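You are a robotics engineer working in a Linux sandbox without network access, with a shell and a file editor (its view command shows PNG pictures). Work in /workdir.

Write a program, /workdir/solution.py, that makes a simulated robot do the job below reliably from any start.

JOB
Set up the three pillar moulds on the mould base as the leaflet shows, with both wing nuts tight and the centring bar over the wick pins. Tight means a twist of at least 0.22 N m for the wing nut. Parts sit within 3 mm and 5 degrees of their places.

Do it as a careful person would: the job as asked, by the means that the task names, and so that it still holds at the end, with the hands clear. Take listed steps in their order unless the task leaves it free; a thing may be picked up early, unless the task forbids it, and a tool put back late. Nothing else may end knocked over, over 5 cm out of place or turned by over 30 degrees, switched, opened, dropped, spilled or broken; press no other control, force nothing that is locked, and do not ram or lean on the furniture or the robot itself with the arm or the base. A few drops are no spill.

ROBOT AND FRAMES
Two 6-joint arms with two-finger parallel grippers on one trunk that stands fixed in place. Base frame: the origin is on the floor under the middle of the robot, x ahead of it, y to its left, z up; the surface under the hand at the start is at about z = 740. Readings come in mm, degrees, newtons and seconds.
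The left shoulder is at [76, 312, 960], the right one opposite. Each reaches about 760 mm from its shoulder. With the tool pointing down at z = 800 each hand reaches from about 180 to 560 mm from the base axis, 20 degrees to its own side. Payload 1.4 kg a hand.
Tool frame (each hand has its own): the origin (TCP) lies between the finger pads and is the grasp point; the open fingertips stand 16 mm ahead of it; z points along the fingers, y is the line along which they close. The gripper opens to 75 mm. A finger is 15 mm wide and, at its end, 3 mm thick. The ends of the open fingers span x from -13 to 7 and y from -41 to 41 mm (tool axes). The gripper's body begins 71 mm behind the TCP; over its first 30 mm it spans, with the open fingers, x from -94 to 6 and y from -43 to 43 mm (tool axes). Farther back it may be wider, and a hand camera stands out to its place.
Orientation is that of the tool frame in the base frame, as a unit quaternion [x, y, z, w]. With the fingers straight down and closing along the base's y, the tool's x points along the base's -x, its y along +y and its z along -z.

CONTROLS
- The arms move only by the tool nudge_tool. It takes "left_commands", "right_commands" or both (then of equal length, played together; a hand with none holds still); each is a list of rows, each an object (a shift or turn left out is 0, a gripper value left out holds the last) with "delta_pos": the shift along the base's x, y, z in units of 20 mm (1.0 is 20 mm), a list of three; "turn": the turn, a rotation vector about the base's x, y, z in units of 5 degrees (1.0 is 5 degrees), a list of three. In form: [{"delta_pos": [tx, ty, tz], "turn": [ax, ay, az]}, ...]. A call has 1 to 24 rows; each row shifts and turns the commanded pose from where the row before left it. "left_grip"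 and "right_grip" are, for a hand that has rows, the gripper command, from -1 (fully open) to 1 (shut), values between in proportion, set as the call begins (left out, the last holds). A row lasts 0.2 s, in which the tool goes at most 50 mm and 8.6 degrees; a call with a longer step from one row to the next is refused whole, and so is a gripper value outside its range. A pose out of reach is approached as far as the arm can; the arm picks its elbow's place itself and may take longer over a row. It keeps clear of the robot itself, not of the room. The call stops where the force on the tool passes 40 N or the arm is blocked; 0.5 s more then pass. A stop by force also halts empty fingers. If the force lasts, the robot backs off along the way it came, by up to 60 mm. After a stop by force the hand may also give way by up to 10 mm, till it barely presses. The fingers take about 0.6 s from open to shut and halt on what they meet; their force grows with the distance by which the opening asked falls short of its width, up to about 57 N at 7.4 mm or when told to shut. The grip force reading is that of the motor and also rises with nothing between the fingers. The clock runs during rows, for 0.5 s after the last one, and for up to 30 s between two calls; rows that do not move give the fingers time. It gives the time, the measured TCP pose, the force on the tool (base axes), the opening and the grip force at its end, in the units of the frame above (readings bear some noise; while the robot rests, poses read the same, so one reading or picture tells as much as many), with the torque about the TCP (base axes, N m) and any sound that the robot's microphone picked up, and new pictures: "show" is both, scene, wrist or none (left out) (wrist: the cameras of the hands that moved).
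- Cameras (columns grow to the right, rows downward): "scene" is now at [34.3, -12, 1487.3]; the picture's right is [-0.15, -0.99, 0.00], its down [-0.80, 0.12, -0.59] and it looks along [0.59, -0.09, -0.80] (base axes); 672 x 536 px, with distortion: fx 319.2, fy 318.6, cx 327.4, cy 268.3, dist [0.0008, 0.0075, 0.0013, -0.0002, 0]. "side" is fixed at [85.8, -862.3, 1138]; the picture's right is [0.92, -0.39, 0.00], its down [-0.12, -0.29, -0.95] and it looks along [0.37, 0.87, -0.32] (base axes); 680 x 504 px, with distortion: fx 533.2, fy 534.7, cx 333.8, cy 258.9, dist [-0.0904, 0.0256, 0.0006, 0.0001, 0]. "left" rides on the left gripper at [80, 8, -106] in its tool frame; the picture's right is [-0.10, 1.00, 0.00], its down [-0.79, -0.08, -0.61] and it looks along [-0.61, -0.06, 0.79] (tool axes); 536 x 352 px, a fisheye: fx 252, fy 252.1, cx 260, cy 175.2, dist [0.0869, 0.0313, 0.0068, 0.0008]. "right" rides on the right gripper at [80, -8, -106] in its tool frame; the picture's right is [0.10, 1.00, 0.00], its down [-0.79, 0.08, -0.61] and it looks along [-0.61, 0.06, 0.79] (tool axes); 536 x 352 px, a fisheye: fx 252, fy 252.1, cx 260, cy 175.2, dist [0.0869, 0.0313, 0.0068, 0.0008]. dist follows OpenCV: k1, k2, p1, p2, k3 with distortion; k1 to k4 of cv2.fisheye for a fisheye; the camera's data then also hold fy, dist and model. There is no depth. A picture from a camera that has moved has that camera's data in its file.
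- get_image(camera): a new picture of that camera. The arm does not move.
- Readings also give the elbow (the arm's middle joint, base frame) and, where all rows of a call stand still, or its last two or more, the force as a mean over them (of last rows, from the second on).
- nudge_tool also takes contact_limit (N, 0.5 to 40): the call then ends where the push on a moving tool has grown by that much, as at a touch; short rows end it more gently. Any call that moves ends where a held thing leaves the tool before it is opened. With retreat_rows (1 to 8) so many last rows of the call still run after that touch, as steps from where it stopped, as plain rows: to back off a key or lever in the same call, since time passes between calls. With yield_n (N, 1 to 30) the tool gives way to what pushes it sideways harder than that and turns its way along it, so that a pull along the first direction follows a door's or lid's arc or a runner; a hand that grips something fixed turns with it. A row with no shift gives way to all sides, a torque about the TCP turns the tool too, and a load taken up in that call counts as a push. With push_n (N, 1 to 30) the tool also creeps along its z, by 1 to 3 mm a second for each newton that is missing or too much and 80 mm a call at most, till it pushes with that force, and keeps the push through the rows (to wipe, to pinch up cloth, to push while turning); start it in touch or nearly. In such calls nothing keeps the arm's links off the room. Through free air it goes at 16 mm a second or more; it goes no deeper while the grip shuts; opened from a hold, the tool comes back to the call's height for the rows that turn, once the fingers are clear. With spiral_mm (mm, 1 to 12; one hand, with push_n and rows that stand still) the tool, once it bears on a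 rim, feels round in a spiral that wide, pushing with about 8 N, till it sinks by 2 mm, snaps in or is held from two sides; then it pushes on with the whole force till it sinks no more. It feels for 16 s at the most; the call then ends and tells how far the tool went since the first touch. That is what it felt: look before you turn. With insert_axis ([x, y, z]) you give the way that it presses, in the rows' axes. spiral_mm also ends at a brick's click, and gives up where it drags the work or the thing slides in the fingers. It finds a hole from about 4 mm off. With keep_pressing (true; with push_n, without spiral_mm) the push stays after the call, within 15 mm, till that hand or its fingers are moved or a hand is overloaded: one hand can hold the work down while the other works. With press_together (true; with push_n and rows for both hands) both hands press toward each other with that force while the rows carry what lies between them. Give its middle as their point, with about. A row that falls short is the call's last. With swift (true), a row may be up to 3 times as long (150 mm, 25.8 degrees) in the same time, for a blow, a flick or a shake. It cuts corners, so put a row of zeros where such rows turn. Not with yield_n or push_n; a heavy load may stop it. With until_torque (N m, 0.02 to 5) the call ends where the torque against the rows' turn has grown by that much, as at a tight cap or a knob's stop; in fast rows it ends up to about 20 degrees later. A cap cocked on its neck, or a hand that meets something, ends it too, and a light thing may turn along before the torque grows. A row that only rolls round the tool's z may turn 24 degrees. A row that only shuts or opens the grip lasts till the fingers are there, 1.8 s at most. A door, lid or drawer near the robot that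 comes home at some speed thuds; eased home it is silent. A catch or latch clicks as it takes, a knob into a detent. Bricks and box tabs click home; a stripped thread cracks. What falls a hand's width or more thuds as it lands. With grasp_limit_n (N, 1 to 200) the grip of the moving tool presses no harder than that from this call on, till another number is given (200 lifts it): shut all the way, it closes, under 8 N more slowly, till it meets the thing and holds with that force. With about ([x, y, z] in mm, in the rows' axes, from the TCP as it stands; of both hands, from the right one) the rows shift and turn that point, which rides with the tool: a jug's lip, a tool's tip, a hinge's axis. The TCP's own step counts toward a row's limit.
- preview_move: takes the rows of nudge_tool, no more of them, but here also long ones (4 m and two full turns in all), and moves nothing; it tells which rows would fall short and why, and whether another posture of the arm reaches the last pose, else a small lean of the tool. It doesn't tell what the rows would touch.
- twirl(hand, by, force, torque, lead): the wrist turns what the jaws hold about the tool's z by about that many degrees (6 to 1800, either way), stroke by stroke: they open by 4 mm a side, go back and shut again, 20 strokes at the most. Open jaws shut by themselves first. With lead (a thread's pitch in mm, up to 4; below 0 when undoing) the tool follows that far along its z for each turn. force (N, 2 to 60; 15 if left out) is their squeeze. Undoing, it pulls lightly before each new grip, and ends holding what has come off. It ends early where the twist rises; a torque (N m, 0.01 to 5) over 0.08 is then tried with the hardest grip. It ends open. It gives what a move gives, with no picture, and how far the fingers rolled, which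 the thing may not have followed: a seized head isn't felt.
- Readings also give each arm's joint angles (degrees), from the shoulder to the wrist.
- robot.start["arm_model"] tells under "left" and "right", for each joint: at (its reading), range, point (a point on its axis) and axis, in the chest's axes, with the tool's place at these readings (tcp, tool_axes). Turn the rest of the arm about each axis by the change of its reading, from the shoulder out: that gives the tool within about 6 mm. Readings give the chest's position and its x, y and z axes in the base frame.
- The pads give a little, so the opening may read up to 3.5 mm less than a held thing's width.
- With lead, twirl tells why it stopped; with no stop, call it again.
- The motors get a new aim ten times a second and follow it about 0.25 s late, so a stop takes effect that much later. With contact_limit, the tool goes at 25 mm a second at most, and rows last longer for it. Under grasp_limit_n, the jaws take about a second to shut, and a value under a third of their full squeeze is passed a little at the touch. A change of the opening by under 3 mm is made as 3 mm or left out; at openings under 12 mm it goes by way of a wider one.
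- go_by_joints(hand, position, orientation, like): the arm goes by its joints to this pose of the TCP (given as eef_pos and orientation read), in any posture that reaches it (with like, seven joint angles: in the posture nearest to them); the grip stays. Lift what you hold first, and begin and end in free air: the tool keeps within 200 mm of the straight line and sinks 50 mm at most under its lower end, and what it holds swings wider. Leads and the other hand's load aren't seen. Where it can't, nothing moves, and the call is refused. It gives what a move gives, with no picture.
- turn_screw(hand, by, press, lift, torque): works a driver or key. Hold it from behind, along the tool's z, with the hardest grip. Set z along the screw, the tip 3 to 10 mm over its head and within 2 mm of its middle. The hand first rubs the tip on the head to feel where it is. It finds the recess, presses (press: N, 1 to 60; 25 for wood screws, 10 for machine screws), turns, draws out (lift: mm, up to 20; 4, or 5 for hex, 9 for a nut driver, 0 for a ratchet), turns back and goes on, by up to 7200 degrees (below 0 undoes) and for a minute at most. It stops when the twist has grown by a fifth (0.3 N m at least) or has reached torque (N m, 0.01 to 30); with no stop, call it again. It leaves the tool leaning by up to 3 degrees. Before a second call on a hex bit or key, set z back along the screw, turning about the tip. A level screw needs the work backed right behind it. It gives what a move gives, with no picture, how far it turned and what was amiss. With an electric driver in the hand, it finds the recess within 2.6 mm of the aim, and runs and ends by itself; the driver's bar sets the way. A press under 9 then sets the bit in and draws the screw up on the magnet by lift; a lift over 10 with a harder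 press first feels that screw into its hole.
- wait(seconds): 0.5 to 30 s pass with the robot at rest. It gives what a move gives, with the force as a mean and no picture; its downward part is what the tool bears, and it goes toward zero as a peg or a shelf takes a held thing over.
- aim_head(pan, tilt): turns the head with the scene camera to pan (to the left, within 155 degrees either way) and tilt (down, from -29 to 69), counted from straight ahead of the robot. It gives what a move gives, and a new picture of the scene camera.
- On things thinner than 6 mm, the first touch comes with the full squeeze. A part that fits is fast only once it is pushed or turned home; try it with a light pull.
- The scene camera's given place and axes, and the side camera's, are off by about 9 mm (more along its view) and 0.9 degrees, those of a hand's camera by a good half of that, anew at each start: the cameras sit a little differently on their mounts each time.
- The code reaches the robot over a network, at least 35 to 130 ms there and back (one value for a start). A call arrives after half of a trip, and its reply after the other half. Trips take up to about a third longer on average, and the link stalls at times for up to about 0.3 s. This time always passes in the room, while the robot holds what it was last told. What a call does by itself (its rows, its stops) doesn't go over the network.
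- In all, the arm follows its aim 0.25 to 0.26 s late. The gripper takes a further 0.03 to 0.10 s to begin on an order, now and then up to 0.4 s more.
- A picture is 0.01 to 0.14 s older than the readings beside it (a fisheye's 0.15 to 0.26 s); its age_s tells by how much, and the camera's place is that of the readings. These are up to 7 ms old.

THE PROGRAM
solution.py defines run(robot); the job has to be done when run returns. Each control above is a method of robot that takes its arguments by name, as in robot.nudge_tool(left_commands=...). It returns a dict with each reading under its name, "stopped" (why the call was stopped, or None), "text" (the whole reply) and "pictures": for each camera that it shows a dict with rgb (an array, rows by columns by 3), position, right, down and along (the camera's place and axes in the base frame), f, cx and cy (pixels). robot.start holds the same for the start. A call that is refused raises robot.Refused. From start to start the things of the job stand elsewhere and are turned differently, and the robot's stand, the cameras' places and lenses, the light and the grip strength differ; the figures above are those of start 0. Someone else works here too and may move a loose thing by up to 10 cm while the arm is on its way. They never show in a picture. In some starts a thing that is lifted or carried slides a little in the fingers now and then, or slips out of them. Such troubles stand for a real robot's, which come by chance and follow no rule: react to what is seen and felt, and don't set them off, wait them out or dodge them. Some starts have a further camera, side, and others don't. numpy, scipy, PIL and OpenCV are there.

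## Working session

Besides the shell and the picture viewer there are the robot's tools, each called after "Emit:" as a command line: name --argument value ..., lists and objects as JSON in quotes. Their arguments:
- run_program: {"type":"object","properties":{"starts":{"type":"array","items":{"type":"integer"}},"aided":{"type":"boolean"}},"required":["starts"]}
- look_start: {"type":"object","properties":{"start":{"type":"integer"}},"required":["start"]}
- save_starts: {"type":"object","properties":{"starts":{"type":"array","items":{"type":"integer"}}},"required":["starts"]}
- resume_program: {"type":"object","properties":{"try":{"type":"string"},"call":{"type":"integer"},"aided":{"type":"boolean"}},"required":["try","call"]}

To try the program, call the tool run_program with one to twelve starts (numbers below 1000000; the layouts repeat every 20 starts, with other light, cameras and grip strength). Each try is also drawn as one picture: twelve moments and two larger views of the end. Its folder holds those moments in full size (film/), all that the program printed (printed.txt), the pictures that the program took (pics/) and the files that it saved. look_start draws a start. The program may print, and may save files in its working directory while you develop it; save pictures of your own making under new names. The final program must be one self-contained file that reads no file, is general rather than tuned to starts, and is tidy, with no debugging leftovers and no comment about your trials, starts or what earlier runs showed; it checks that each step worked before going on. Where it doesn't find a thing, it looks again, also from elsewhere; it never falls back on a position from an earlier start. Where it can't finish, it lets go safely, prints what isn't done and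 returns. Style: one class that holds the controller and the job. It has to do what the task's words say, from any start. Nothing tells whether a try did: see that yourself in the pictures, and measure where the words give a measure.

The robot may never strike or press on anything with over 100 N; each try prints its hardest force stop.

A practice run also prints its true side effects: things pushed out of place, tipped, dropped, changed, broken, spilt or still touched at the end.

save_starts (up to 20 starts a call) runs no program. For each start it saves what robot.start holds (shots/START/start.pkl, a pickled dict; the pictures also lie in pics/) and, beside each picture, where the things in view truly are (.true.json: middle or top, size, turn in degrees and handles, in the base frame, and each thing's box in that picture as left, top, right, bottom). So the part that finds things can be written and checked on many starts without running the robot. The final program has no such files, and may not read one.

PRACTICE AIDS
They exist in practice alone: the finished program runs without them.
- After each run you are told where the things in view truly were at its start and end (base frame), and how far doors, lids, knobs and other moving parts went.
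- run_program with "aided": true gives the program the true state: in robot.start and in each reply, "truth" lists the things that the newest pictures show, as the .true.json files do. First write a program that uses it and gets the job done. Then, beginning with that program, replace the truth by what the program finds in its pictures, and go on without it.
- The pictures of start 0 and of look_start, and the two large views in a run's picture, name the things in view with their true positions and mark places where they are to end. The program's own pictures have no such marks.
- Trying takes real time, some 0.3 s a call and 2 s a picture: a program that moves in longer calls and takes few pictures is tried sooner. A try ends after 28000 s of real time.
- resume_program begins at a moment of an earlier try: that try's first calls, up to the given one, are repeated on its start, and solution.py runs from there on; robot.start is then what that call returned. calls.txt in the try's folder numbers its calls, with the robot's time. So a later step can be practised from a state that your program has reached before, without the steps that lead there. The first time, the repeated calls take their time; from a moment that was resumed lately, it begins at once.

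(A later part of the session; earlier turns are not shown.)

```bash
cd /workdir; sed -n 420,631p src/job.py; grep -n "def \|^class " src/vis.py src/ctl.py src/find.py src/shapes.py src/seek.py
```

```text
        """Turn the held nut by so many degrees, or till it is tight; gives whether it is."""
        def turned(degrees):
            return screwed((self.pose(arm) @ arm.held.T)[:3, 3], degrees) @ self.pose(arm)
        twists = [0]
        if 'torque' in (self.follow(arm, turned(np.arange(5, sweep + 1, 5)), until_torque=.25) or ''):
            while len(twists) < 6 and max(twists) - .08 < twists[-1] <= TIGHT and joints(arm, turned(4))[2] > 42:
                self.follow(arm, turned([2, 4]), touch=True)
                twists.append(self.now[arm.side + '_ft_torque'][2])
            self.relax(arm)
        return twists[-1] > TIGHT

    def stroke(self, nut):
        """Turn a nut on as far as a wrist goes; gives whether it is tight."""
        for elbow in (50, 42, 34):
            sweeps = np.array([self.sweeps(arm, nut, nut.T, elbow)[::18] for arm in self.arms])
            if sweeps.any():
                break
        else:
            raise Setback('no grasp is in reach')
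        worth = np.minimum(sweeps, 200) / [1 + g.cost / 15 for g in nut.grasps]
        worth /= np.reshape([1 + norm((self.pose(arm) - nut.T)[:3, 3]) / 900 for arm in self.arms], (2, 1, 1))
        i, j, k = np.unravel_index(worth.argmax(), worth.shape)
        arm, g, nut.T = self.make_way(self.arms[i]), nut.grasps[k], nut.T @ nut.same[j]
        if not 9 < arm.opening - g.width < 13:
            self.line(arm, frame(12 * Z) @ self.pose(arm))
            self.grip(arm, g.width + 11)
        self.travel(arm, nut.T @ g.T @ frame(-25 * Z), 8)
        found = self.anchor(arm, nut, [self.look(arm, nut.T[:3, 3])], 6, [2, 2, .5, .3, .3, 8])
        if found.score > .45:
            nut.T = frame(nut.T[:3, 3], heading(found.T))
        self.take(arm, nut, g, 200)
        start, before = self.pose(arm), nut.T
        try:
            return self.wind(arm, min(sweeps[i, j, k], 220))
        finally:
            arm.held = None
            nut.T = screwed(before[:3, 3], (10 - angle(Z, start[:3, 1], self.pose(arm)[:3, 1])) % 360 - 10) @ before
            self.grip(arm, g.width + 10)
            self.back_off(arm, 25)

    def review(self, nut):
        """See whether a nut is still on its stud, and how it is turned there."""
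        views, fits = self.two_views(nut.T[:3, 3] + 10 * Z, nut), []
        stud = (self.base.T @ nut.home)[:2, 3]
        for nut.T in frame([*stud, nut.T[2, 3]]) @ ROUND[:12]:
            fits.append(self.refit(nut, views, 6, [2, 2, 2, .3, .3, 8], .5))
        found = best_of(fits)
        nut.T = frame([*stud, found.T[2, 3]], heading(found.T))
        nut.seated = found.score > .4 or not all(v.placed for v in views)

    def tighten(self, nut):
        """Screw a nut down; after a setback it has to be seen on its stud again."""
        if not nut.seated:
            return self.install(nut)
        try:
            nut.tight = any(self.stroke(nut) for _ in range(40))
        except Setback:
            self.review(nut)
            raise

    def tips(self, views):
        """Where the views show the tips of the pins, which lean in their holes."""
        found = []
        for pin in self.pins:
            top = frame(put(pin.T, 126 * Z))
            others = self.around(pin, top)
            reach = 10 * views[-1].f[0] / norm((top - views[-1].T)[:3, 3])
            T = slide(views, PIN_TIP, top, reach, others, level=True)
            found.append(fit(views, PIN_TIP, T, [3, 3, 2, 2, 2, 1], others, (3, 2, 2), slack=.3).T[:3, 3])
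        return np.array(found)

    def lookout(self, arm, T, side):
        """A pose with the held bar beside its place, in which the camera sees the pins' tips past the fingers."""
        shifts = np.column_stack(spread(range(-45, 46, 15), [55 * side, 70 * side], [0]))
        poses = carried(arm, np.array([self.raised(arm, T @ frame(s) @ inv(arm.held.T), 42, 6) for s in shifts]))
        tips = np.array([put(inv(pose @ arm.mount) @ T, HOLES + 23 * Z) for pose in poses])
        margins = cv2.distanceTransform(np.pad(1 - self.blind(arm)[1:-1, 1:-1], 1), cv2.DIST_L2, 3)
        worth = np.minimum(sample(margins, lens(arm.view, tips)).min(1), 15) - norm(shifts, axis=1) / 10
        return poses[np.argmax(worth + np.minimum(self.clearance(arm, poses), 12) * 3)]

    def slip_on(self, arm, T):
        """Slip the held bar over the pins at a slant, one by one, each following it to the next one's tip."""
        held, views = arm.held, []
        for side in (-1, 1):
            self.travel(arm, self.lookout(arm, T, side), 10)
            views.append(self.snap(arm) if views else self.look(arm, T[:3, 3]))
            self.check_hold(arm, views[-1])
        self.anchor(arm, self.plate, views, 6, [3, 3, 3, .3, .3, .3])
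        tips = put(inv(T), self.tips(views))
        tips = tips[np.argsort(-tips[:, 0])]
        tips[:, 2] = tips[:, 2].mean()
        stages = [(pin, depth, 5) for pin in range(3) for depth in (-2.2, -2, 3)] + [(2, 8, 2.5), (2, 13, 0)]
        for pin, depth, slant in [(0, -12, 5), *stages]:
            goal = T @ frame(tips[pin] - depth * Z, turn(slant * Y)) @ frame(-HOLES[pin])
            for again in False, True:
                self.line(arm, goal @ inv(held.T), 3, touch=True)
                if depth < 0 or (put(self.pose(arm) @ held.T, HOLES) - put(goal, HOLES))[:, 2].max() < 2.8:
                    break
                if again or self.now[arm.side + '_force'][2] > 2:
                    return False
        self.lay_bar(arm, T)
        self.check_hold(arm, self.snap(arm))
        return abs(put(inv(T) @ self.bar.T, HOLES)[:, 2]).max() < 6

    def lay_bar(self, arm, T):
        self.hover(arm, T, 3)
        self.lower(arm, T)
        self.relax(arm)

    def see_bar(self, T):
        """See how the bar lies on the plate; gives how far its holes are from their places."""
        bar, arm = self.bar, self.nearest(T[:3, 3])
        views = self.two_views(T[:3, 3], bar)
        for v in views:
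            self.anchor(arm, self.plate, [v], 4, [2, 2, 2, .3, .3, .3])
        bar.T = T
        found, flat = (self.refit(bar, views, 12, [4, 4, loose, loose, loose, 3], .3) for loose in (3, .2))
        if flat.score < max(.4, found.score - .1):
            bar.T = found.T
            raise Setback('it does not lie flat')
        bar.T = flat.T
        return norm(put(inv(T) @ bar.T, HOLES) - HOLES, axis=1).max()

    def seat_bar(self, arm, T):
        """Put the held bar over the pins and shift it to the middle, aiming past that if it keeps falling short."""
        bar, g, aim = self.bar, arm.held.grasp, T
        for _ in range(5):
            if self.slip_on(arm, T):
                break
            self.relax(arm)
            self.line(arm, frame(32 * Z) @ self.pose(arm), 4)
        else:
            raise Setback('it does not go over the pins')
        self.release(arm)
        for shifts in range(7):
            bar.seated = self.see_bar(T) < 1.6 + .2 * shifts
            if bar.seated:
                return
            if shifts:
                aim = moved(aim, np.clip(gap(T, bar.T), -2.5, 2.5) * [.6, .6, 0, 0, 0, .6])
            self.grip(self.make_way(arm), g.width + g.gape)
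            self.travel(arm, bar.T @ g.T @ frame(-BACK * Z))
            self.anchor(arm, bar, [self.look(arm, T[:3, 3])], 6, [2, 2, 2, .3, .3, 1])
            self.take(arm, bar, g, bar.force)
            self.lay_bar(arm, aim)
            self.release(arm)
        raise Setback('it does not sit in its place')

    # The job

    def refuge(self, arm):
        """Where to put the held part down: where it came from, or on a free spot if that was on the base."""
        held, part, g = arm.held, arm.held.part, arm.held.grasp
        if part.kind == 'pin' or self.level_under(held.origin[None, :3, 3])[0] < BOARD + 10:
            return held.origin
        spots, arm.held = np.r_[[held.origin], self.rested(part, held.origin[:3, :3], 12, 8)], None
        cost = self.awkwardness(arm, part, spots @ inv(held.T), spots[:, :3, 3], g.width + g.gape, 30, g.touch)
        arm.held, cost[0] = held, 1e3
        return spots[cost.argmin()]

    def empty_hands(self):
        for arm in self.arms:
            if arm.held:
                self.set_down(arm, self.refuge(arm))

    def persist(self, part, step, done):
        """Repeat a step till it has worked, putting back what is in hand after each setback."""
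        for _ in range(16):
            if done():
                return
            try:
                self.empty_hands()
                step(part)
            except (Setback, ValueError, self.robot.Refused) as trouble:
                print(f'{part.name}: {trouble}')
        if not done():
            raise LookupError(f'the {part.name} could not be set up')

    def get_ready(self):
        self.fold(self.left)
        for arm in self.arms:
            self.park(arm)
        self.find_bench()
        self.calibrate()

    def assemble(self):
        """Put the parts in place in the leaflet's order; the nuts are tightened before the bar goes on."""
        for part in self.parts:
            self.persist(part, self.install, lambda: part.seated)
            if part is self.nuts[-1]:
                for nut in self.nuts:
                    self.persist(nut, self.tighten, lambda: nut.tight)

    def withdraw(self):
        self.empty_hands()
        for arm in self.arms:
            self.park(arm)

    def run(self):
        for steps in (self.get_ready, self.assemble), (self.withdraw,):
            try:
                for step in steps:
                    step()
            except (Setback, LookupError, ValueError, self.robot.Refused) as trouble:
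                print('Cannot go on:', trouble)
        undone = [f'{p.name} not in place' for p in self.parts if not p.seated]
        undone += ['wing nut not tight' for nut in self.nuts if not nut.tight]
        print('Not done: ' + ', '.join(undone) if undone else 'The moulds are set up.')


def run(robot):
    Moulds(robot).run()
src/vis.py:22:def unit(v):
src/vis.py:27:def cross(a, b):
src/vis.py:32:def turn(v):
src/vis.py:37:def turn_of(R):
src/vis.py:42:def frame(p=(0, 0, 0), R=None):
src/vis.py:50:def inv(T):
src/vis.py:54:def put(T, P):
src/vis.py:59:def moved(T, d):
src/vis.py:64:def gap(A, B):
src/vis.py:69:def spin(axis, degrees):
src/vis.py:77:def angle(axis, a, b):
src/vis.py:82:def heading(T):
src/vis.py:87:def wrap(degrees, period=360):
src/vis.py:91:def frames(p, R):
src/vis.py:98:def spread(*axes):
src/vis.py:109:def solid(points, sign=1, style='step', pitch=3.0, tint=None):
src/vis.py:128:def ring(r, z, x=0., n=None):
src/vis.py:135:def rod(r, z0, z1, x=0., r1=None, **more):
src/vis.py:141:def box(xs, ys, zs, **more):
src/vis.py:145:def depth_in(solids, P, D, start=.15, end=None):
src/vis.py:161:def make_view(pic, white=1.):
src/vis.py:177:def tint_map(v, tint):
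src/vis.py:197:def lens(v, C):
src/vis.py:214:def pixel(v, P):
src/vis.py:219:def ray(v, uv):
src/vis.py:230:def at_height(v, uv, z):
src/vis.py:236:def sample(image, uv):
src/vis.py:244:def edges_seen(v, shape, T, bodies):
src/vis.py:272:def outline(v, shape, T, others=(), mates=()):
src/vis.py:282:def profiles(v, o, reach):
src/vis.py:294:def match(v, o, reach):
src/vis.py:305:def fit(views, shape, T, doubt, others=(), reaches=(5, 3, 2, 2), prior=None, slack=.01, mates=()):
src/vis.py:339:def best_of(fits):
src/vis.py:343:def grain(image):
src/vis.py:349:def slide(views, shape, T, reach, others=(), mates=(), turns=(0,), level=False):
src/ctl.py:21:class Moulds:
src/ctl.py:24:    def __init__(self, robot):
src/ctl.py:57:    def call(self, name, **arguments):
src/ctl.py:65:    def come_to_rest(self, arm):
src/ctl.py:73:    def pose(self, arm):
src/ctl.py:77:    def steer(self, arm, postures, rest=2, **options):
src/ctl.py:95:    def feel_hold(self, arm):
src/ctl.py:106:    def follow(self, arm, path, rest=2, touch=False, pace=2.5, **options):
src/ctl.py:130:    def bear(self, arm, T, point, force, shake=0., drift=0.):
src/ctl.py:142:    def relax(self, arm):
src/ctl.py:146:    def line(self, arm, T, step=8., **options):
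src/ctl.py:149:    def settle(self, arm, T, within=1., tries=4, point=(0, 0, 0)):
src/ctl.py:157:    def back_off(self, arm, back=BACK):
src/ctl.py:162:    def grip(self, arm, opening, force=200):
src/ctl.py:169:    def clearance(self, arm, poses, opening=None, skip=None, touch=False, floor=TABLE):
src/ctl.py:184:    def headroom(self, arm, poses, opening, skip):
src/ctl.py:192:    def least_gap(self, P, radius, skip):
src/ctl.py:204:    def raised(self, arm, T, rise, least=2.):
src/ctl.py:211:    def travel(self, arm, T, margin=20.):
src/ctl.py:223:            def sampled(n):
src/ctl.py:236:    def visit(self, arm, T, margin=20.):
src/ctl.py:245:    def park(self, arm):
src/ctl.py:248:    def make_way(self, arm):
src/ctl.py:255:    def nearest(self, point):
src/ctl.py:259:    def fold(self, arm):
src/ctl.py:265:    def around(self, thing, T, skip=()):
src/ctl.py:270:    def refit(self, thing, views, reach, doubt, slack=.01, mates=(), **tries):
src/ctl.py:278:    def blind(self, arm):
src/ctl.py:287:    def snap(self, arm):
src/ctl.py:299:    def look(self, arm, at, trust=12):
src/ctl.py:310:        def shift(found):
src/ctl.py:331:    def vantages(self, arm, target, ranges, margin):
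src/ctl.py:340:    def outlooks(self, arm, middle, count):
src/ctl.py:356:    def adjust(self, guesses):
src/ctl.py:358:        def misses(x):
src/ctl.py:378:    def sight(self, arm, s, reach):
src/ctl.py:386:        def best(guesses):
src/ctl.py:398:    def mark_fingers(self, arm, v, opening, reach):
src/ctl.py:411:    def round_trip(self, arm):
src/ctl.py:421:    def calibrate(self):
src/find.py:5:    def level_under(self, P):
src/find.py:15:    def laid(self, part, T):
src/find.py:30:    def tumble(self, part, middle, views):
src/find.py:55:    def candidate(self, thing, T, views):
src/find.py:71:    def search(self, things, views, zone):
src/find.py:96:    def find_bench(self):
src/find.py:118:    def rack_pins(self):
src/find.py:124:    def miss_moved(self, views, skip=None):
src/find.py:133:    def survey(self, afresh):
src/find.py:160:    def locate(self, part):
src/find.py:170:    def disbelieve(self, part, T):
src/find.py:174:    def two_views(self, middle, skip=None):
src/find.py:191:    def slid(self, part, views, found):
src/find.py:202:    def inspect(self, part):
src/shapes.py:14:def block(xs, ys, zs):
src/shapes.py:18:def drum(r, z0, z1, x=0.):
src/shapes.py:22:def make_thing(kind, shape, blocks, **more):
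src/shapes.py:36:def grasp(at, tilt, width, yaw=0., pad=(-2, 0, 5), cost=0.):
src/shapes.py:43:def tip_grasp(at, tilt, width, yaw=0., cost=0., middle=False):
src/shapes.py:50:def corners(part):
src/shapes.py:54:def middle_of(part, T):
src/shapes.py:58:def resting(part, R):
src/shapes.py:65:def screwed(axis, degrees):
src/shapes.py:72:def make_base():
src/shapes.py:85:def make_board(name, *ledges):
src/shapes.py:91:def make_leaflet():
src/shapes.py:98:def make_tray():
src/shapes.py:104:def make_seal(size):
src/shapes.py:114:def make_pin(size):
src/shapes.py:129:def make_tube(size):
src/shapes.py:140:def make_plate():
src/shapes.py:154:def make_nut(x):
src/shapes.py:174:def make_bar():
src/seek.py:9:def colour_cast(pic):
src/seek.py:20:def chart(views, z, tint):
src/seek.py:37:def matches(field, footprint, yaws, zone, count):
```

```bash
cd /workdir; sed -n 155,372p src/vis.py; sed -n 100,128p src/shapes.py; sed -n 262,330p src/ctl.py; sed -n 172,220p src/find.py; cat nz.py pz.py
```

```text
            t0 = np.maximum(np.where(rate <= -1e-9, t, -1e9).max(1), start)
            t1 = np.minimum(np.where(rate > -1e-9, t, 1e9).min(1), end[near])
            total[near] += s.sign * np.maximum(t1 - t0, 0)
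    return total


def make_view(pic, white=1.):
    """A picture with its camera, freed of the colour cast, and the channels in which edges are sought."""
    rgb = pic['rgb']
    axes = Rotation.from_matrix(np.array([pic['right'], pic['down'], pic['along']], float).T).as_matrix()
    v = Bag(rgb=rgb, T=frame(pic['position'], axes), f=(pic['f'], pic.get('fy', pic['f'])),
            c=(pic['cx'], pic['cy']), k=list(pic.get('dist', [0] * 5)),
            fish=pic.get('model') == 'fisheye', size=np.array(rgb.shape[1::-1]))
    v.smooth = cv2.GaussianBlur((rgb / white).astype(np.float32), (0, 0), .6)
    v.level = float(np.percentile(v.smooth[..., 1], 80))
    r, g, b = np.moveaxis(v.smooth, 2, 0) * (180 / v.level)
    v.channels = np.dstack([(r + g + b) / 3, 1.6 * (r - g), 1.1 * ((r + g) / 2 - b),
                            *(np.minimum(tint_map(v, tint), 1.1) * 120 for tint in ('red', 'brass'))])
    v.free = np.ones(rgb.shape[:2], np.uint8)
    return v


def tint_map(v, tint):
    """How well each pixel answers to a tint, from about 0 to about 1."""
    r, g, b = np.moveaxis(v.smooth, 2, 0)
    total = r + g + b + .15 * v.level
    if tint == 'brass':
        brass = (np.minimum(r, g) - b) / total / .24
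        glare = np.clip((v.rgb[..., 1].astype(np.float32) - 218) / 55, 0, 1)
        patches = cv2.connectedComponents((brass + glare > BRASSY).astype(np.uint8))[1]
        share = np.bincount(patches.ravel(), (brass > BRASSY).ravel()) / np.maximum(np.bincount(patches.ravel()), 1)
        return brass + glare * (share > .1)[patches]
    return {'red': lambda: (r - g) / total / .33,
            'blue': lambda: (b - r) / total / .3,
            'wood': lambda: np.minimum((r - b) / total / .1, 3 - 4 * tint_map(v, 'red')),
            'grey': lambda: np.minimum(1.3 - (2 * g - r - b) / total / .03, 2 - abs(r - b) / total / .04),
            'metal': lambda: np.maximum(1.5 * tint_map(v, 'grey'),
                                        np.minimum(3.6 - 4 * g / v.level, 4 - abs(r - b) / total / .03)),
            'gold': lambda: (tint_map(v, 'brass') - .5) / .2,
            'shade': lambda: 2 - g / v.level / .4}[tint]()


def lens(v, C):
    """Pixels of points given in the camera's frame."""
    k, (x, y, z) = v.k, np.moveaxis(C, -1, 0)
    if v.fish:
        r = np.sqrt(x * x + y * y) + 1e-9
        t = np.minimum(np.arctan2(r, z), 1.6)
        tt = t * t
        m = t * (1 + tt * (k[0] + tt * (k[1] + tt * (k[2] + tt * k[3])))) / r
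        x, y = x * m, y * m
    else:
        x, y = np.clip([x, y] / np.maximum(z, 1), -2, 2)
        rr = x * x + y * y
        m = 1 + rr * (k[0] + rr * (k[1] + rr * k[4]))
        x, y = x * m + 2 * k[2] * x * y + k[3] * (rr + 2 * x * x), y * m + 2 * k[3] * x * y + k[2] * (rr + 2 * y * y)
    return np.stack([x * v.f[0] + v.c[0], y * v.f[1] + v.c[1]], -1)


def pixel(v, P):
    """Pixels of points given in the base frame."""
    return lens(v, put(inv(v.T), P))


def ray(v, uv):
    """The direction of sight through a pixel."""
    uv = np.asarray(uv, float)
    w = (uv - v.c) / v.f
    for _ in range(40):
        r = norm(w, axis=-1, keepdims=True) + 1e-9
        C = np.concatenate([w * np.sin(r) / r, np.cos(r)] if v.fish else [w, r * 0 + 1], -1)
        w = w + .5 * (uv - lens(v, C * 100)) / v.f
    return unit(C) @ v.T[:3, :3].T


def at_height(v, uv, z):
    """The point of the level z that a pixel shows."""
    d = ray(v, uv)
    return v.T[:3, 3] + d * ((z - v.T[2, 3]) / np.minimum(d[..., 2], -.05))[..., None]


def sample(image, uv):
    """The values of an image at an array of pixels."""
    flat = uv.reshape(-1, 2).astype(np.float32)
    flat = np.r_[flat, np.zeros((-len(flat) % 512, 2), np.float32)].reshape(-1, 512, 2)
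    out = cv2.remap(image, flat, None, cv2.INTER_LINEAR, borderMode=cv2.BORDER_REPLICATE)
    return out.reshape((-1,) + image.shape[2:])[:uv.size // 2].reshape(uv.shape[:-1] + image.shape[2:])


def edges_seen(v, shape, T, bodies):
    """The edge points of a shape at T that the view should show; of a tinted shape only its silhouette."""
    eye = put(inv(T), v.T[:3, 3])
    rows = []
    for s in shape:
        if s.style:
            e = s.edges
            d = eye - e[:, :3]
            limb = (d * e[:, 6:9]).sum(1) * (d * e[:, 9:12]).sum(1) < 0
            sharp = (e[:, 6:9] * e[:, 9:12]).sum(1) < .8
            keep = limb if s.tint or s.style == 'limb' else sharp | (limb & (s.sign > 0))
            if s.style in ('line', 'top'):
                keep = e[:, 2] > s.points[:, 2].max() - .01
            e = e[keep]
            manner = np.tile([s.style == 'line', *CHANNELS[s.tint]], (len(e), 1))
            rows.append(np.c_[put(T, e[:, :3]), e[:, 3:6] @ T[:3, :3].T, e[:, 12], manner])
    e = np.concatenate(rows)
    uv = pixel(v, e[:, :3])
    ok = ((uv > 3) & (uv < v.size - 4)).all(1)
    ok[ok] = v.free[tuple(uv[ok, ::-1].round().astype(int).T)] > 0
    for body, at in bodies:
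        Q = put(inv(at), e[ok, :3])
        D = put(inv(at), v.T[:3, 3]) - Q
        start = -300 if body is shape and shape[0].tint else .15
        ok[ok] = depth_in(body, Q, unit(D), start, norm(D, axis=1)) < .3
    return e[ok]


def outline(v, shape, T, others=(), mates=()):
    """What the view should show of a shape at T and of the mates that are fixed to it, with the others in the way."""
    bodies = [(shape, T), *((mate, T @ at) for mate, at in mates)]
    e = np.concatenate([edges_seen(v, *body, [*bodies, *others]) for body in bodies])
    uv = pixel(v, e[:, :3])
    along = pixel(v, e[:, :3] + .1 * e[:, 3:6]) - uv
    return Bag(P=put(inv(T), e[:, :3]), uv=uv, normal=unit(along[:, ::-1] * [1, -1]), line=e[:, 7] > 0,
               channels=e[:, 8:], span=np.minimum(norm(along, axis=1) * 10 * e[:, 6], 6))


def profiles(v, o, reach):
    """Edge strength across each outline point, every half pixel."""
    s = np.arange(-2 * reach - 3, 2 * reach + 3.1) / 2
    along = o.normal[:, ::-1] * [1, -1]
    uv = o.uv[:, None, None] + o.normal[:, None, None] * s[:, None, None] + along[:, None, None] * np.c_[[-1, 0, 1]]
    I = sample(v.channels, uv).mean(2) * o.channels[:, None]
    step = norm(I[:, 4:-2] - I[:, 2:-4], axis=2)
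    dip = np.maximum(np.minimum(I[:, 6:, 0], I[:, :-6, 0]) - I[:, 3:-3, 0], 0)
    dip = np.where(dip > 0, (I[:, 6:, 0] + I[:, :-6, 0]) / 2 - I[:, 3:-3, 0], 0)
    return s[3:-3], np.where(o.line[:, None], dip, step)


def match(v, o, reach):
    """The nearest clear edge across each outline point: its offset in pixels and its weight."""
    s, g = profiles(v, o, reach)
    mid, before, after = g[:, 1:-1], g[:, :-2], g[:, 2:]
    worth = (mid >= before) * (mid > after) * mid / (mid + 12) * np.exp(-(s[1:-1] / reach) ** 2)
    i = np.arange(len(g)), worth.argmax(1)
    offset = s[1:-1][i[1]] + .25 * (after[i] - before[i]) / np.maximum(2 * mid[i] - before[i] - after[i], 1e-3)
    weight = (worth[i] > 0) * mid[i] ** 2 / (mid[i] ** 2 + 36)
    return np.clip(offset, -reach, reach), weight


def fit(views, shape, T, doubt, others=(), reaches=(5, 3, 2, 2), prior=None, slack=.01, mates=()):
    """Move the shape till its edges lie on those in the views.

    doubt is how far (mm, degrees) the prior may be off; each view may be shifted by about slack mm."""
    prior = T if prior is None else prior
    n = 6 + 2 * len(views)
    stiff = np.diag([0] * 6 + [(norm(v.T[:3, 3] - T[:3, 3]) / v.f[0] / slack) ** 2 for v in views for _ in 'uv'])
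    stiff[:6, :6] = np.diag(1 / np.array(doubt, float) ** 2) if np.ndim(doubt) == 1 else np.linalg.inv(doubt)
    shifts = np.zeros((len(views), 2))
    for reach in reaches:
        rows, misses, weights, spans = [], [], [], []
        for i, v in enumerate(views):
            o = outline(v, shape, T, others, mates)
            if len(o.P) > 5:
                A = np.zeros((len(o.P), n))
                A[:, :6] = np.transpose([((pixel(v, put(moved(T, d), o.P)) - o.uv) * o.normal).sum(1) * 20
                                         for d in np.eye(6) / 20])
                A[:, 6 + 2 * i:8 + 2 * i] = o.normal
                o.uv = o.uv + shifts[i]
                offset, weight = match(v, o, reach)
                rows, misses, weights, spans = rows + [A], misses + [-offset], weights + [weight], spans + [o.span]
        if not rows:
            return Bag(T=T, score=0., seen=0., info=stiff[:6, :6])
        A, r, weight, span = map(np.concatenate, (rows, misses, weights, spans))
        d = np.zeros(n)
        for soft in (reach / 2, reach / 3, reach / 4, reach / 5):
            w = .5 * weight * span / (1 + ((r + A @ d) / soft) ** 2)
            info = A.T @ (A * w[:, None]) + stiff
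            d = -np.linalg.solve(info, A.T @ (w * r) + stiff @ np.r_[gap(T, prior), shifts.ravel()])
        T, shifts = moved(T, d[:6]), shifts + d[6:].reshape(-1, 2)
    return Bag(T=T, score=(weight * span) @ np.exp(-(r + A @ d) ** 2) / span.sum(), seen=span.sum(),
               info=np.linalg.inv(np.linalg.inv(info)[:6, :6]))


def best_of(fits):
    return max(fits, key=lambda f: f.score)


def grain(image):
    """Edge direction as a doubled-angle vector that saturates with contrast."""
    gx, gy = (cv2.Sobel(image, -1, *d).reshape(image.shape[:2] + (-1,)) / 8 for d in ((1, 0), (0, 1)))
    return np.dstack([(gx * gx - gy * gy).sum(2), 2 * (gx * gy).sum(2)]) / ((gx * gx + gy * gy).sum(2) + 30)[..., None]


def slide(views, shape, T, reach, others=(), mates=(), turns=(0,), level=False):
    """The pose that the views bear out best within reach pixels, across the line of sight or on the level."""
    outlines = [outline(v, shape, T, others, mates) for v in views]
    P = np.concatenate([o.P for o in outlines])
    if len(P) < 6:
        return T
    middle, last = put(T, P).mean(0), views[-1]
    axis = Z if level else unit(middle - last.T[:3, 3])
    across = unit(np.cross(axis, X if level else last.T[:3, 1]))
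    a, b, spins = spread(*[np.arange(-reach, reach + .1, 1.5)] * 2, turns)
    R = spin(axis, spins)
    shifts = (np.outer(a, across) + np.outer(b, np.cross(axis, across))) * norm(middle - last.T[:3, 3]) / last.f[0]
    poses, votes = frames(middle + shifts - R @ middle, R) @ T, 0
    stride = 1 + len(P) // 400
    for v, o in zip(views, outlines):
        if len(o.P):
            if not hasattr(v, 'grain'):
                v.grain = cv2.GaussianBlur(grain(v.channels[..., :3]) * v.free[..., None], (0, 0), 1.2)
            doubled = np.c_[o.normal[:, 0] ** 2 - o.normal[:, 1] ** 2, 2 * o.normal.prod(1)] * o.span[:, None]
            points = np.insert(o.P, 3, 1, axis=1)[::stride].astype(np.float32)
            batches = np.array_split((inv(v.T) @ poses)[:, :3].swapaxes(1, 2).astype(np.float32), 1 + len(poses) // 400)
            grains = (sample(v.grain, lens(v, points @ B)).reshape(len(B), -1) for B in batches)
            votes = votes + np.concatenate([g @ doubled[::stride].ravel() for g in grains])
    return poses[np.argmax(votes * (1 - .15 * (a * a + b * b) / reach ** 2))]
    return make_thing('tray', shape, [block((-155, 155), (-106, 106), (0, 43)), block((-135, 135), (-86, 86), (0, 58))],
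                      footprint=ring(1, 0)[:, :2] * [130, 90], looks=[(0, 30, 'red', [0])], sure=.52)


def make_seal(size):
    x, r = SIZES[size]
    shape = [rod(r, 0, 13, tint='red'), rod(2.4, 0, 4, sign=-1, style=None), rod(r - 3.2, 4, 13, sign=-1, style=None)]
    grasps = [tip_grasp(np.array([0, side * (r - 1.6), 6.]), tilt, 3, middle=True)
              for side in (-1, 1) for tilt in (-24, -12, 0, 12, 24, 36, 46)]
    return make_thing('seal', shape, [drum(r, 0, 13)], name=size + ' seal', home=frame([x, 0, FLOOR]), same=ROUND,
                      grasps=grasps, pinches=[([(0, 0, 6)] * 2, Y, 2 * r)], force=20, give=[2.5, .4, 1.2, 2, 2, .5],
                      rise=7, mouth=1.5, looks=[(0, 13, 'red', [0])])


def make_pin(size):
    grasps = [grasp(Z * z, tilt, 4, cost=(z - 70) / 8) for tilt in range(6, 67, 5) for z in (70, 80, 90, 100)]
    grasps += [grasp(Z * 120, tilt, 4, pad=(-2, 0, 10), cost=20) for tilt in range(0, 61, 15)]
    lying = frame(R=turn(Y * 90))
    for tilt in (-45, -33, -22, 0):
        g = tip_grasp(put(lying, Z * 85) - 2 * Z, tilt, 4, 180, cost=16)
        g.T, g.touch = inv(lying) @ g.T, True
        grasps.append(g)
    return make_thing('pin', [rod(2, 0, 126)], [drum(2, 0, 126)], name=size + ' wick pin',
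                      home=frame([SIZES[size][0], 0, PIN_FOOT]),
                      same=np.r_[ROUND, ROUND @ frame(Z * 126, turn(X * 180))],
                      grasps=grasps, pinches=[([Z * 30, Z * 96], Y, 4)], flat=True, force=200,
                      rise=31, mouth=17.5, push=22, leans=[0, 90], looks=[(90, 2, 'grey', range(0, 180, 3))])



    # Seeing

    def around(self, thing, T, skip=()):
        """The shapes and poses of the things that may hide a part of this one at T."""
        return [(t.shape, t.T) for t in self.things if t is not thing and t.T is not None and t.shape
                and all(t is not s for s in skip) and distance(t, T[None, :3, 3])[0] < (150 if thing.grasps else 240)]

    def refit(self, thing, views, reach, doubt, slack=.01, mates=(), **tries):
        """Find a thing near its pose; mates are things that are fixed to it."""
        others, mates = self.around(thing, thing.T, mates), [(t.shape, inv(thing.T) @ t.T) for t in mates]
        T = slide(views, thing.shape, thing.T, reach, others, mates, **tries)
        fits = [fit(views, thing.shape, S, doubt, others, prior=thing.T, slack=slack, mates=mates)
                for S in (T, thing.T)]
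        return max(fits, key=lambda f: f.score - .004 * ((gap(f.T, thing.T) / doubt) ** 2).sum())

    def blind(self, arm):
        """The part of the hand's picture that the hand itself may fill."""
        hand = np.zeros(arm.view.size[::-1], np.uint8)
        finger = np.r_[FINGER, [(-70, 0, -40), (6.5, 0, -71), (6.5, 32, -60)]] + Y * self.now[arm.side + '_opening'] / 2
        body = [(x, y, z) for x in (-94, 10) for y in (-75, 0, 75) for z in (-58, -110)]
        for points in (finger, finger * [1, -1, 1], body):
            cv2.fillConvexPoly(hand, cv2.convexHull(lens(arm.view, put(inv(arm.mount), points)).astype(np.int32)), 1)
        return cv2.dilate(hand, np.ones((9, 9)))

    def snap(self, arm):
        """A picture of the hand's camera."""
        self.come_to_rest(arm)
        v = make_view(self.robot.get_image(camera=arm.side)['pictures'][arm.side], arm.cast)
        v.T = self.pose(arm) @ arm.mount
        if arm.held:
            arm.held.part.T = self.pose(arm) @ arm.held.T
        dark = (v.smooth.max(2) < .55 * v.level) & (np.ptp(v.smooth, axis=2) < .12 * v.level)
        hand = cv2.morphologyEx(self.blind(arm) & dark, cv2.MORPH_OPEN, np.ones((3, 3)))
        v.free = 1 - cv2.dilate(hand, np.ones((7, 7)))
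        return v

    def look(self, arm, at, trust=12):
        """A picture of a place; the base or the board next to it shows where the hand is, better than the joints do.

        If they differ by more than trust (mm), it is the landmark that has moved."""
        arm.foot = arm.stand
        v = self.snap(arm)
        mark = min(self.landmarks, key=lambda t: distance(t, at[None])[0])
        riders = [p for p in self.parts if p.T is not None
                  and (p.seated if mark is self.base else distance(mark, p.T[None, :3, 3])[0] < 10)]
        mates = [p for p in riders if p.seated and p.kind in ('seal', 'plate')]

        def shift(found):
            d = gap(found.T, mark.T) * [1, 1, 0, 0, 0, 1]
            return d, norm(d * [1, 1, 0, 0, 0, 3])
        found = self.refit(mark, [v], 9, [2, 2, 2, .4, .4, .4], mates=mates)
        lost = found.score < .5 and found.seen > 400
        if lost or shift(found)[1] > trust:
            loose = self.refit(mark, [v], 75 if lost else 15, [40, 40, 2, .4, .4, 15], mates=mates,
                               turns=range(-20, 21, 5) if lost else (-3, 0, 3), level=True)
            d, size = shift(loose)
            if size > trust and loose.seen > 400 and loose.score > max(.55, found.score + (.1 if size > 15 else -.02)):
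                found, motion = loose, moved(mark.T, d) @ inv(mark.T)
                for thing in mark, *riders:
                    thing.T = motion @ thing.T
                if arm.held and mark is self.base:
                    raise Setback('the base has moved')
        v.placed = found.score > .45
        if v.placed:
            arm.foot = mark.T @ inv(found.T) @ arm.foot
        v.T = self.pose(arm) @ arm.mount
        return v

        part.T, part.phantoms = None, [*part.phantoms, T[:3, 3]]

    def two_views(self, middle, skip=None):
        """Close views of a point from two sides."""
        arm = self.nearest(middle)
        poses = self.vantages(arm, middle, (80, 110, 140), 20)
        if not len(poses):
            raise Setback('it lies out of reach')
        eyes = (poses @ arm.mount)[:, :3, 3]
        sights = unit(eyes - middle)
        lines, n = np.linspace(eyes, middle + 0 * eyes, 30, axis=1)[:, :-3], len(poses)
        cost = np.interp(self.least_gap(lines, 0, skip), [0, 20], [2, 0])
        cost += np.arange(n) / n + norm(eyes - middle, axis=1) / 200 + self.chance.uniform(0, .2, n)
        views = []
        for i in cost.argmin(), (cost + 5 * np.maximum(sights @ sights[cost.argmin()], .6)).argmin():
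            self.visit(arm, poses[i])
            views.append(self.look(arm, middle, 12 if views else 5))
        return views

    def slid(self, part, views, found):
        """The better fit, if there is one, of a long part that has been slid along itself, which few edges show."""
        length = max((found.T[:3, :3] * np.ptp(corners(part), axis=0)).T * [1, 1, 0], key=norm)
        if norm(length) < 70:
            return found
        others = self.around(part, found.T)
        rival = max((fit(views, part.shape, frame(s * unit(length)) @ found.T, [3] * 6, others, (5, 3, 2), slack=.5)
                     for s in range(-104, 105, 6) if abs(s) > 7), key=lambda f: (f.score - .4) * f.seen)
        better = (rival.score - .4) * rival.seen > max(found.score - .3, .1) * found.seen
        return rival if better and norm((rival.T - found.T)[:3, 3]) > 12 else found

    def inspect(self, part):
        """Look at a loose part from two sides and find how it lies."""
        views = self.two_views(middle_of(part, part.T), part)
        first, middle = part.T, middle_of(part, part.T)
        fits = [self.tumble(part, middle, views)] if part.kind == 'nut' else []
        for part.T in self.laid(part, first)[0], first:
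            fits.append(self.refit(part, views, 12, [6, 6, 3, 8, 8, 8], .5))
        if max(f.score for f in fits) < .5:
            part.T = slide(views, part.shape, first, 45, self.around(part, first), turns=range(-15, 16, 5), level=True)
            fits.append(self.refit(part, views, 6, [6, 6, 3, 8, 8, 8], .5))
        found = self.slid(part, views, best_of(fits))
        T, even = self.laid(part, found.T)
        flat = fit(views, part.shape, T, [4, 4, .5, .4, .4, 6], self.around(part, T), (5, 4, 3, 2, 2), slack=.7)
        part.T = flat.T if flat.score > found.score - (.15 if even else .02) else found.T
        self.miss_moved(views, part)
        if max(flat.score, found.score) < .35:
            self.disbelieve(part, first)
        if part.T is None or self.changed:
            raise Setback('things are not where they were')
import sys,pickle,numpy as np,importlib.util
np.set_printoptions(precision=1,suppress=True,linewidth=220)
def load(run,call,src='core.py'):
    spec=importlib.util.spec_from_file_location('S',src); S=importlib.util.module_from_spec(spec); spec.loader.exec_module(S)
    st=pickle.load(open(f'runs/{run}/start.pkl','rb'))
    for p in st['pictures'].values(): p['rgb']=np.full((352,536,3),100,np.uint8)
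    m=S.Moulds(S.Bag(start=st)); s=pickle.load(open(f'runs/{run}/state{call}.pkl','rb'))
    m.errors,m.changed,m.slots=s['errors'],s['changed'],s['slots']
    for t,d in zip(m.things,s['things']): vars(t).update(d)
    for a,d in zip(m.arms,s['arms']): vars(a).update(d)
    return S,m
if __name__=='__main__':
    S,m=load('051_start317',993); nut=m.nuts[1]
    for z in 857,853,849:
        T=S.frame([*nut.T[:2,3],z]); print('z',z)
        for arm in m.arms:
            sw=m.sweeps(arm,nut,T); print(arm.side,sw.max(1))
    T=S.frame([*nut.T[:2,3],851])
    for arm in m.arms:
        way=S.screwed(T[:3,3],np.arange(0,360,10))[:,None]@T@np.array([g.T for g in nut.grasps[:12]])
        q,back=S.joints(arm,np.array([way,way@S.frame(-25*S.Z)]))
        cl=m.clearance(arm,way.reshape(-1,4,4),50,nut).reshape(36,12)
        for k in range(12):
            print(arm.side,k,'%3d'%round(np.degrees(np.arccos(-nut.grasps[k].T[2,2]))),' '.join('  R' if S.room(arm,q[i,k])<2 or S.room(arm,back[i,k])<0 else '  c' if cl[i,k]<.5 else '%3d'%min(q[i,k,2],back[i,k,2]+4) for i in range(36)))
# pz.py run cols zoom x0 y0 x1 y1 callnums (dev runs: by call numbers)
import sys,glob,os,cv2,numpy as np,pickle
def files(run):
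    num=lambda f:int(os.path.basename(f).split('_')[0])
    fs=[f for f in sorted(glob.glob(f'runs/{run}/pics/*.png'),key=num) if num(f)>0 and 'scene' not in f and 'side' not in f]
    calls=[int(l.split()[0]) for l in open(f'runs/{run}/calls.txt') if 'get_image' in l]
    return dict(zip(calls,fs))
if __name__=='__main__':
    run=sys.argv[1]; cols,z,x0,y0,x1,y1=map(int,sys.argv[2:8]); F=files(run); ims=[]
    for a in sys.argv[8:]:
        lo,hi=(map(int,a.split('-')) if '-' in a else (int(a),int(a)))
        for c,f in F.items():
            if lo<=c<=hi:
                im=cv2.resize(cv2.imread(f)[y0:y1,x0:x1],None,fx=z,fy=z,interpolation=cv2.INTER_CUBIC); cv2.putText(im,f'{c} '+os.path.basename(f)[:-4],(5,18),0,.6,(0,255,255),1); ims.append(im)
    while len(ims)%cols: ims.append(ims[0]*0)
    cv2.imwrite('v/a.png',np.vstack([np.hstack(ims[i:i+cols]) for i in range(0,len(ims),cols)]))
```

```bash
cd /workdir; grep -n "def seat(" -A32 src_old15/job.py; grep -n "def take_aim" -A14 src_old15/job.py; ls runs | tail -25
```

```text
335:    def seat(self, arm, T):
336-        """Bring the held part home, feeling about for its place if it does not go in at once."""
337-        held, part = arm.held, arm.held.part
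338-        above = frame((part.rise + 8) * Z) @ T
339-        if part.kind == 'pin':
340-            self.travel(arm, self.plain_spot(arm, above @ inv(held.T)), 15)
341-            self.check_hold(arm, self.snap(arm))
342-        self.travel(arm, above @ inv(held.T), 15)
343-        self.hover(arm, T, part.rise + 4)
344-        self.take_aim(arm, T)
345-        across = unit((T @ inv(held.T))[:3, 1] * [1, 1, 0])
346-        pattern = ASIDE[1:6] * 1.4 if part.kind == 'nut' else ASIDE
347-        for again, aside in enumerate(pattern @ [np.cross(across, Z), across]):
348-            self.hover(arm, T, part.mouth + 4)
349-            self.take_aim(arm, T, again)
350-            self.hover(arm, frame(aside) @ T, part.mouth + 2.5)
351-            if (self.thread if part.kind == 'nut' else self.push_home)(arm, frame(aside) @ T):
352-                break
353-        else:
354-            self.hover(arm, T, part.rise + 8)
355-            raise Setback('it does not go into its place')
356-        self.release(arm, 25 if part.kind == 'nut' else BACK)
357-        part.T = frame(T[:3, 3], part.T[:3, :3]) if part.kind == 'nut' else T
358-        found = self.refit(part, [self.look(arm, T[:3, 3])], 6, [2, 2, 1, 2, 2, 2])
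359-        miss, least = abs(gap(found.T, part.T)), .3 if part.kind in ('pin', 'nut') else .5
360-        part.seated = found.score > least and miss[:3].max() < 5 and miss[3:5].max() < 6
361-        if not part.seated:
362-            part.T = found.T
363-            raise Setback('it does not sit in its place')
364-
365-    def install(self, part):
366-        """Take a part one move nearer to its place."""
367-        self.locate(part)
293:    def take_aim(self, arm, T, again=False):
294-        """See where the held part and its place are from the hand; a pin that is drawn back may lift its seal."""
295-        part = arm.held.part
296-        v = self.look(arm, T[:3, 3])
297-        if part.kind == 'tube' or (part.kind == 'pin' and not again):
298-            seal = min(self.seals, key=lambda s: norm(s.T[:3, 3] - T[:3, 3]))
299-            found = self.anchor(arm, seal, [v], 4, [1.5, 1.5, .2, .2, .2, .2])
300-            if v.placed and found.seen > 50 and found.score < .15:
301-                seal.seated = False
302-                raise LookupError(f'the {seal.name} has left its place')
303-        if part.kind != 'pin':
304-            self.check_hold(arm, v)
305-
306-    def thread(self, arm, T):
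307-        """Turn the held nut onto its stud, and try it with a light pull."""
053_start403
053_start406
053_start407
053_start409
053_start412
053_start413
053_start414
053_start417
053_start419
054_start412
055_start403
055_start412
056_start503
057_start501
057_start502
057_start504
057_start505
057_start508
057_start512
057_start514
057_start515
057_start518
057_start523
058_start512
058_start514
```

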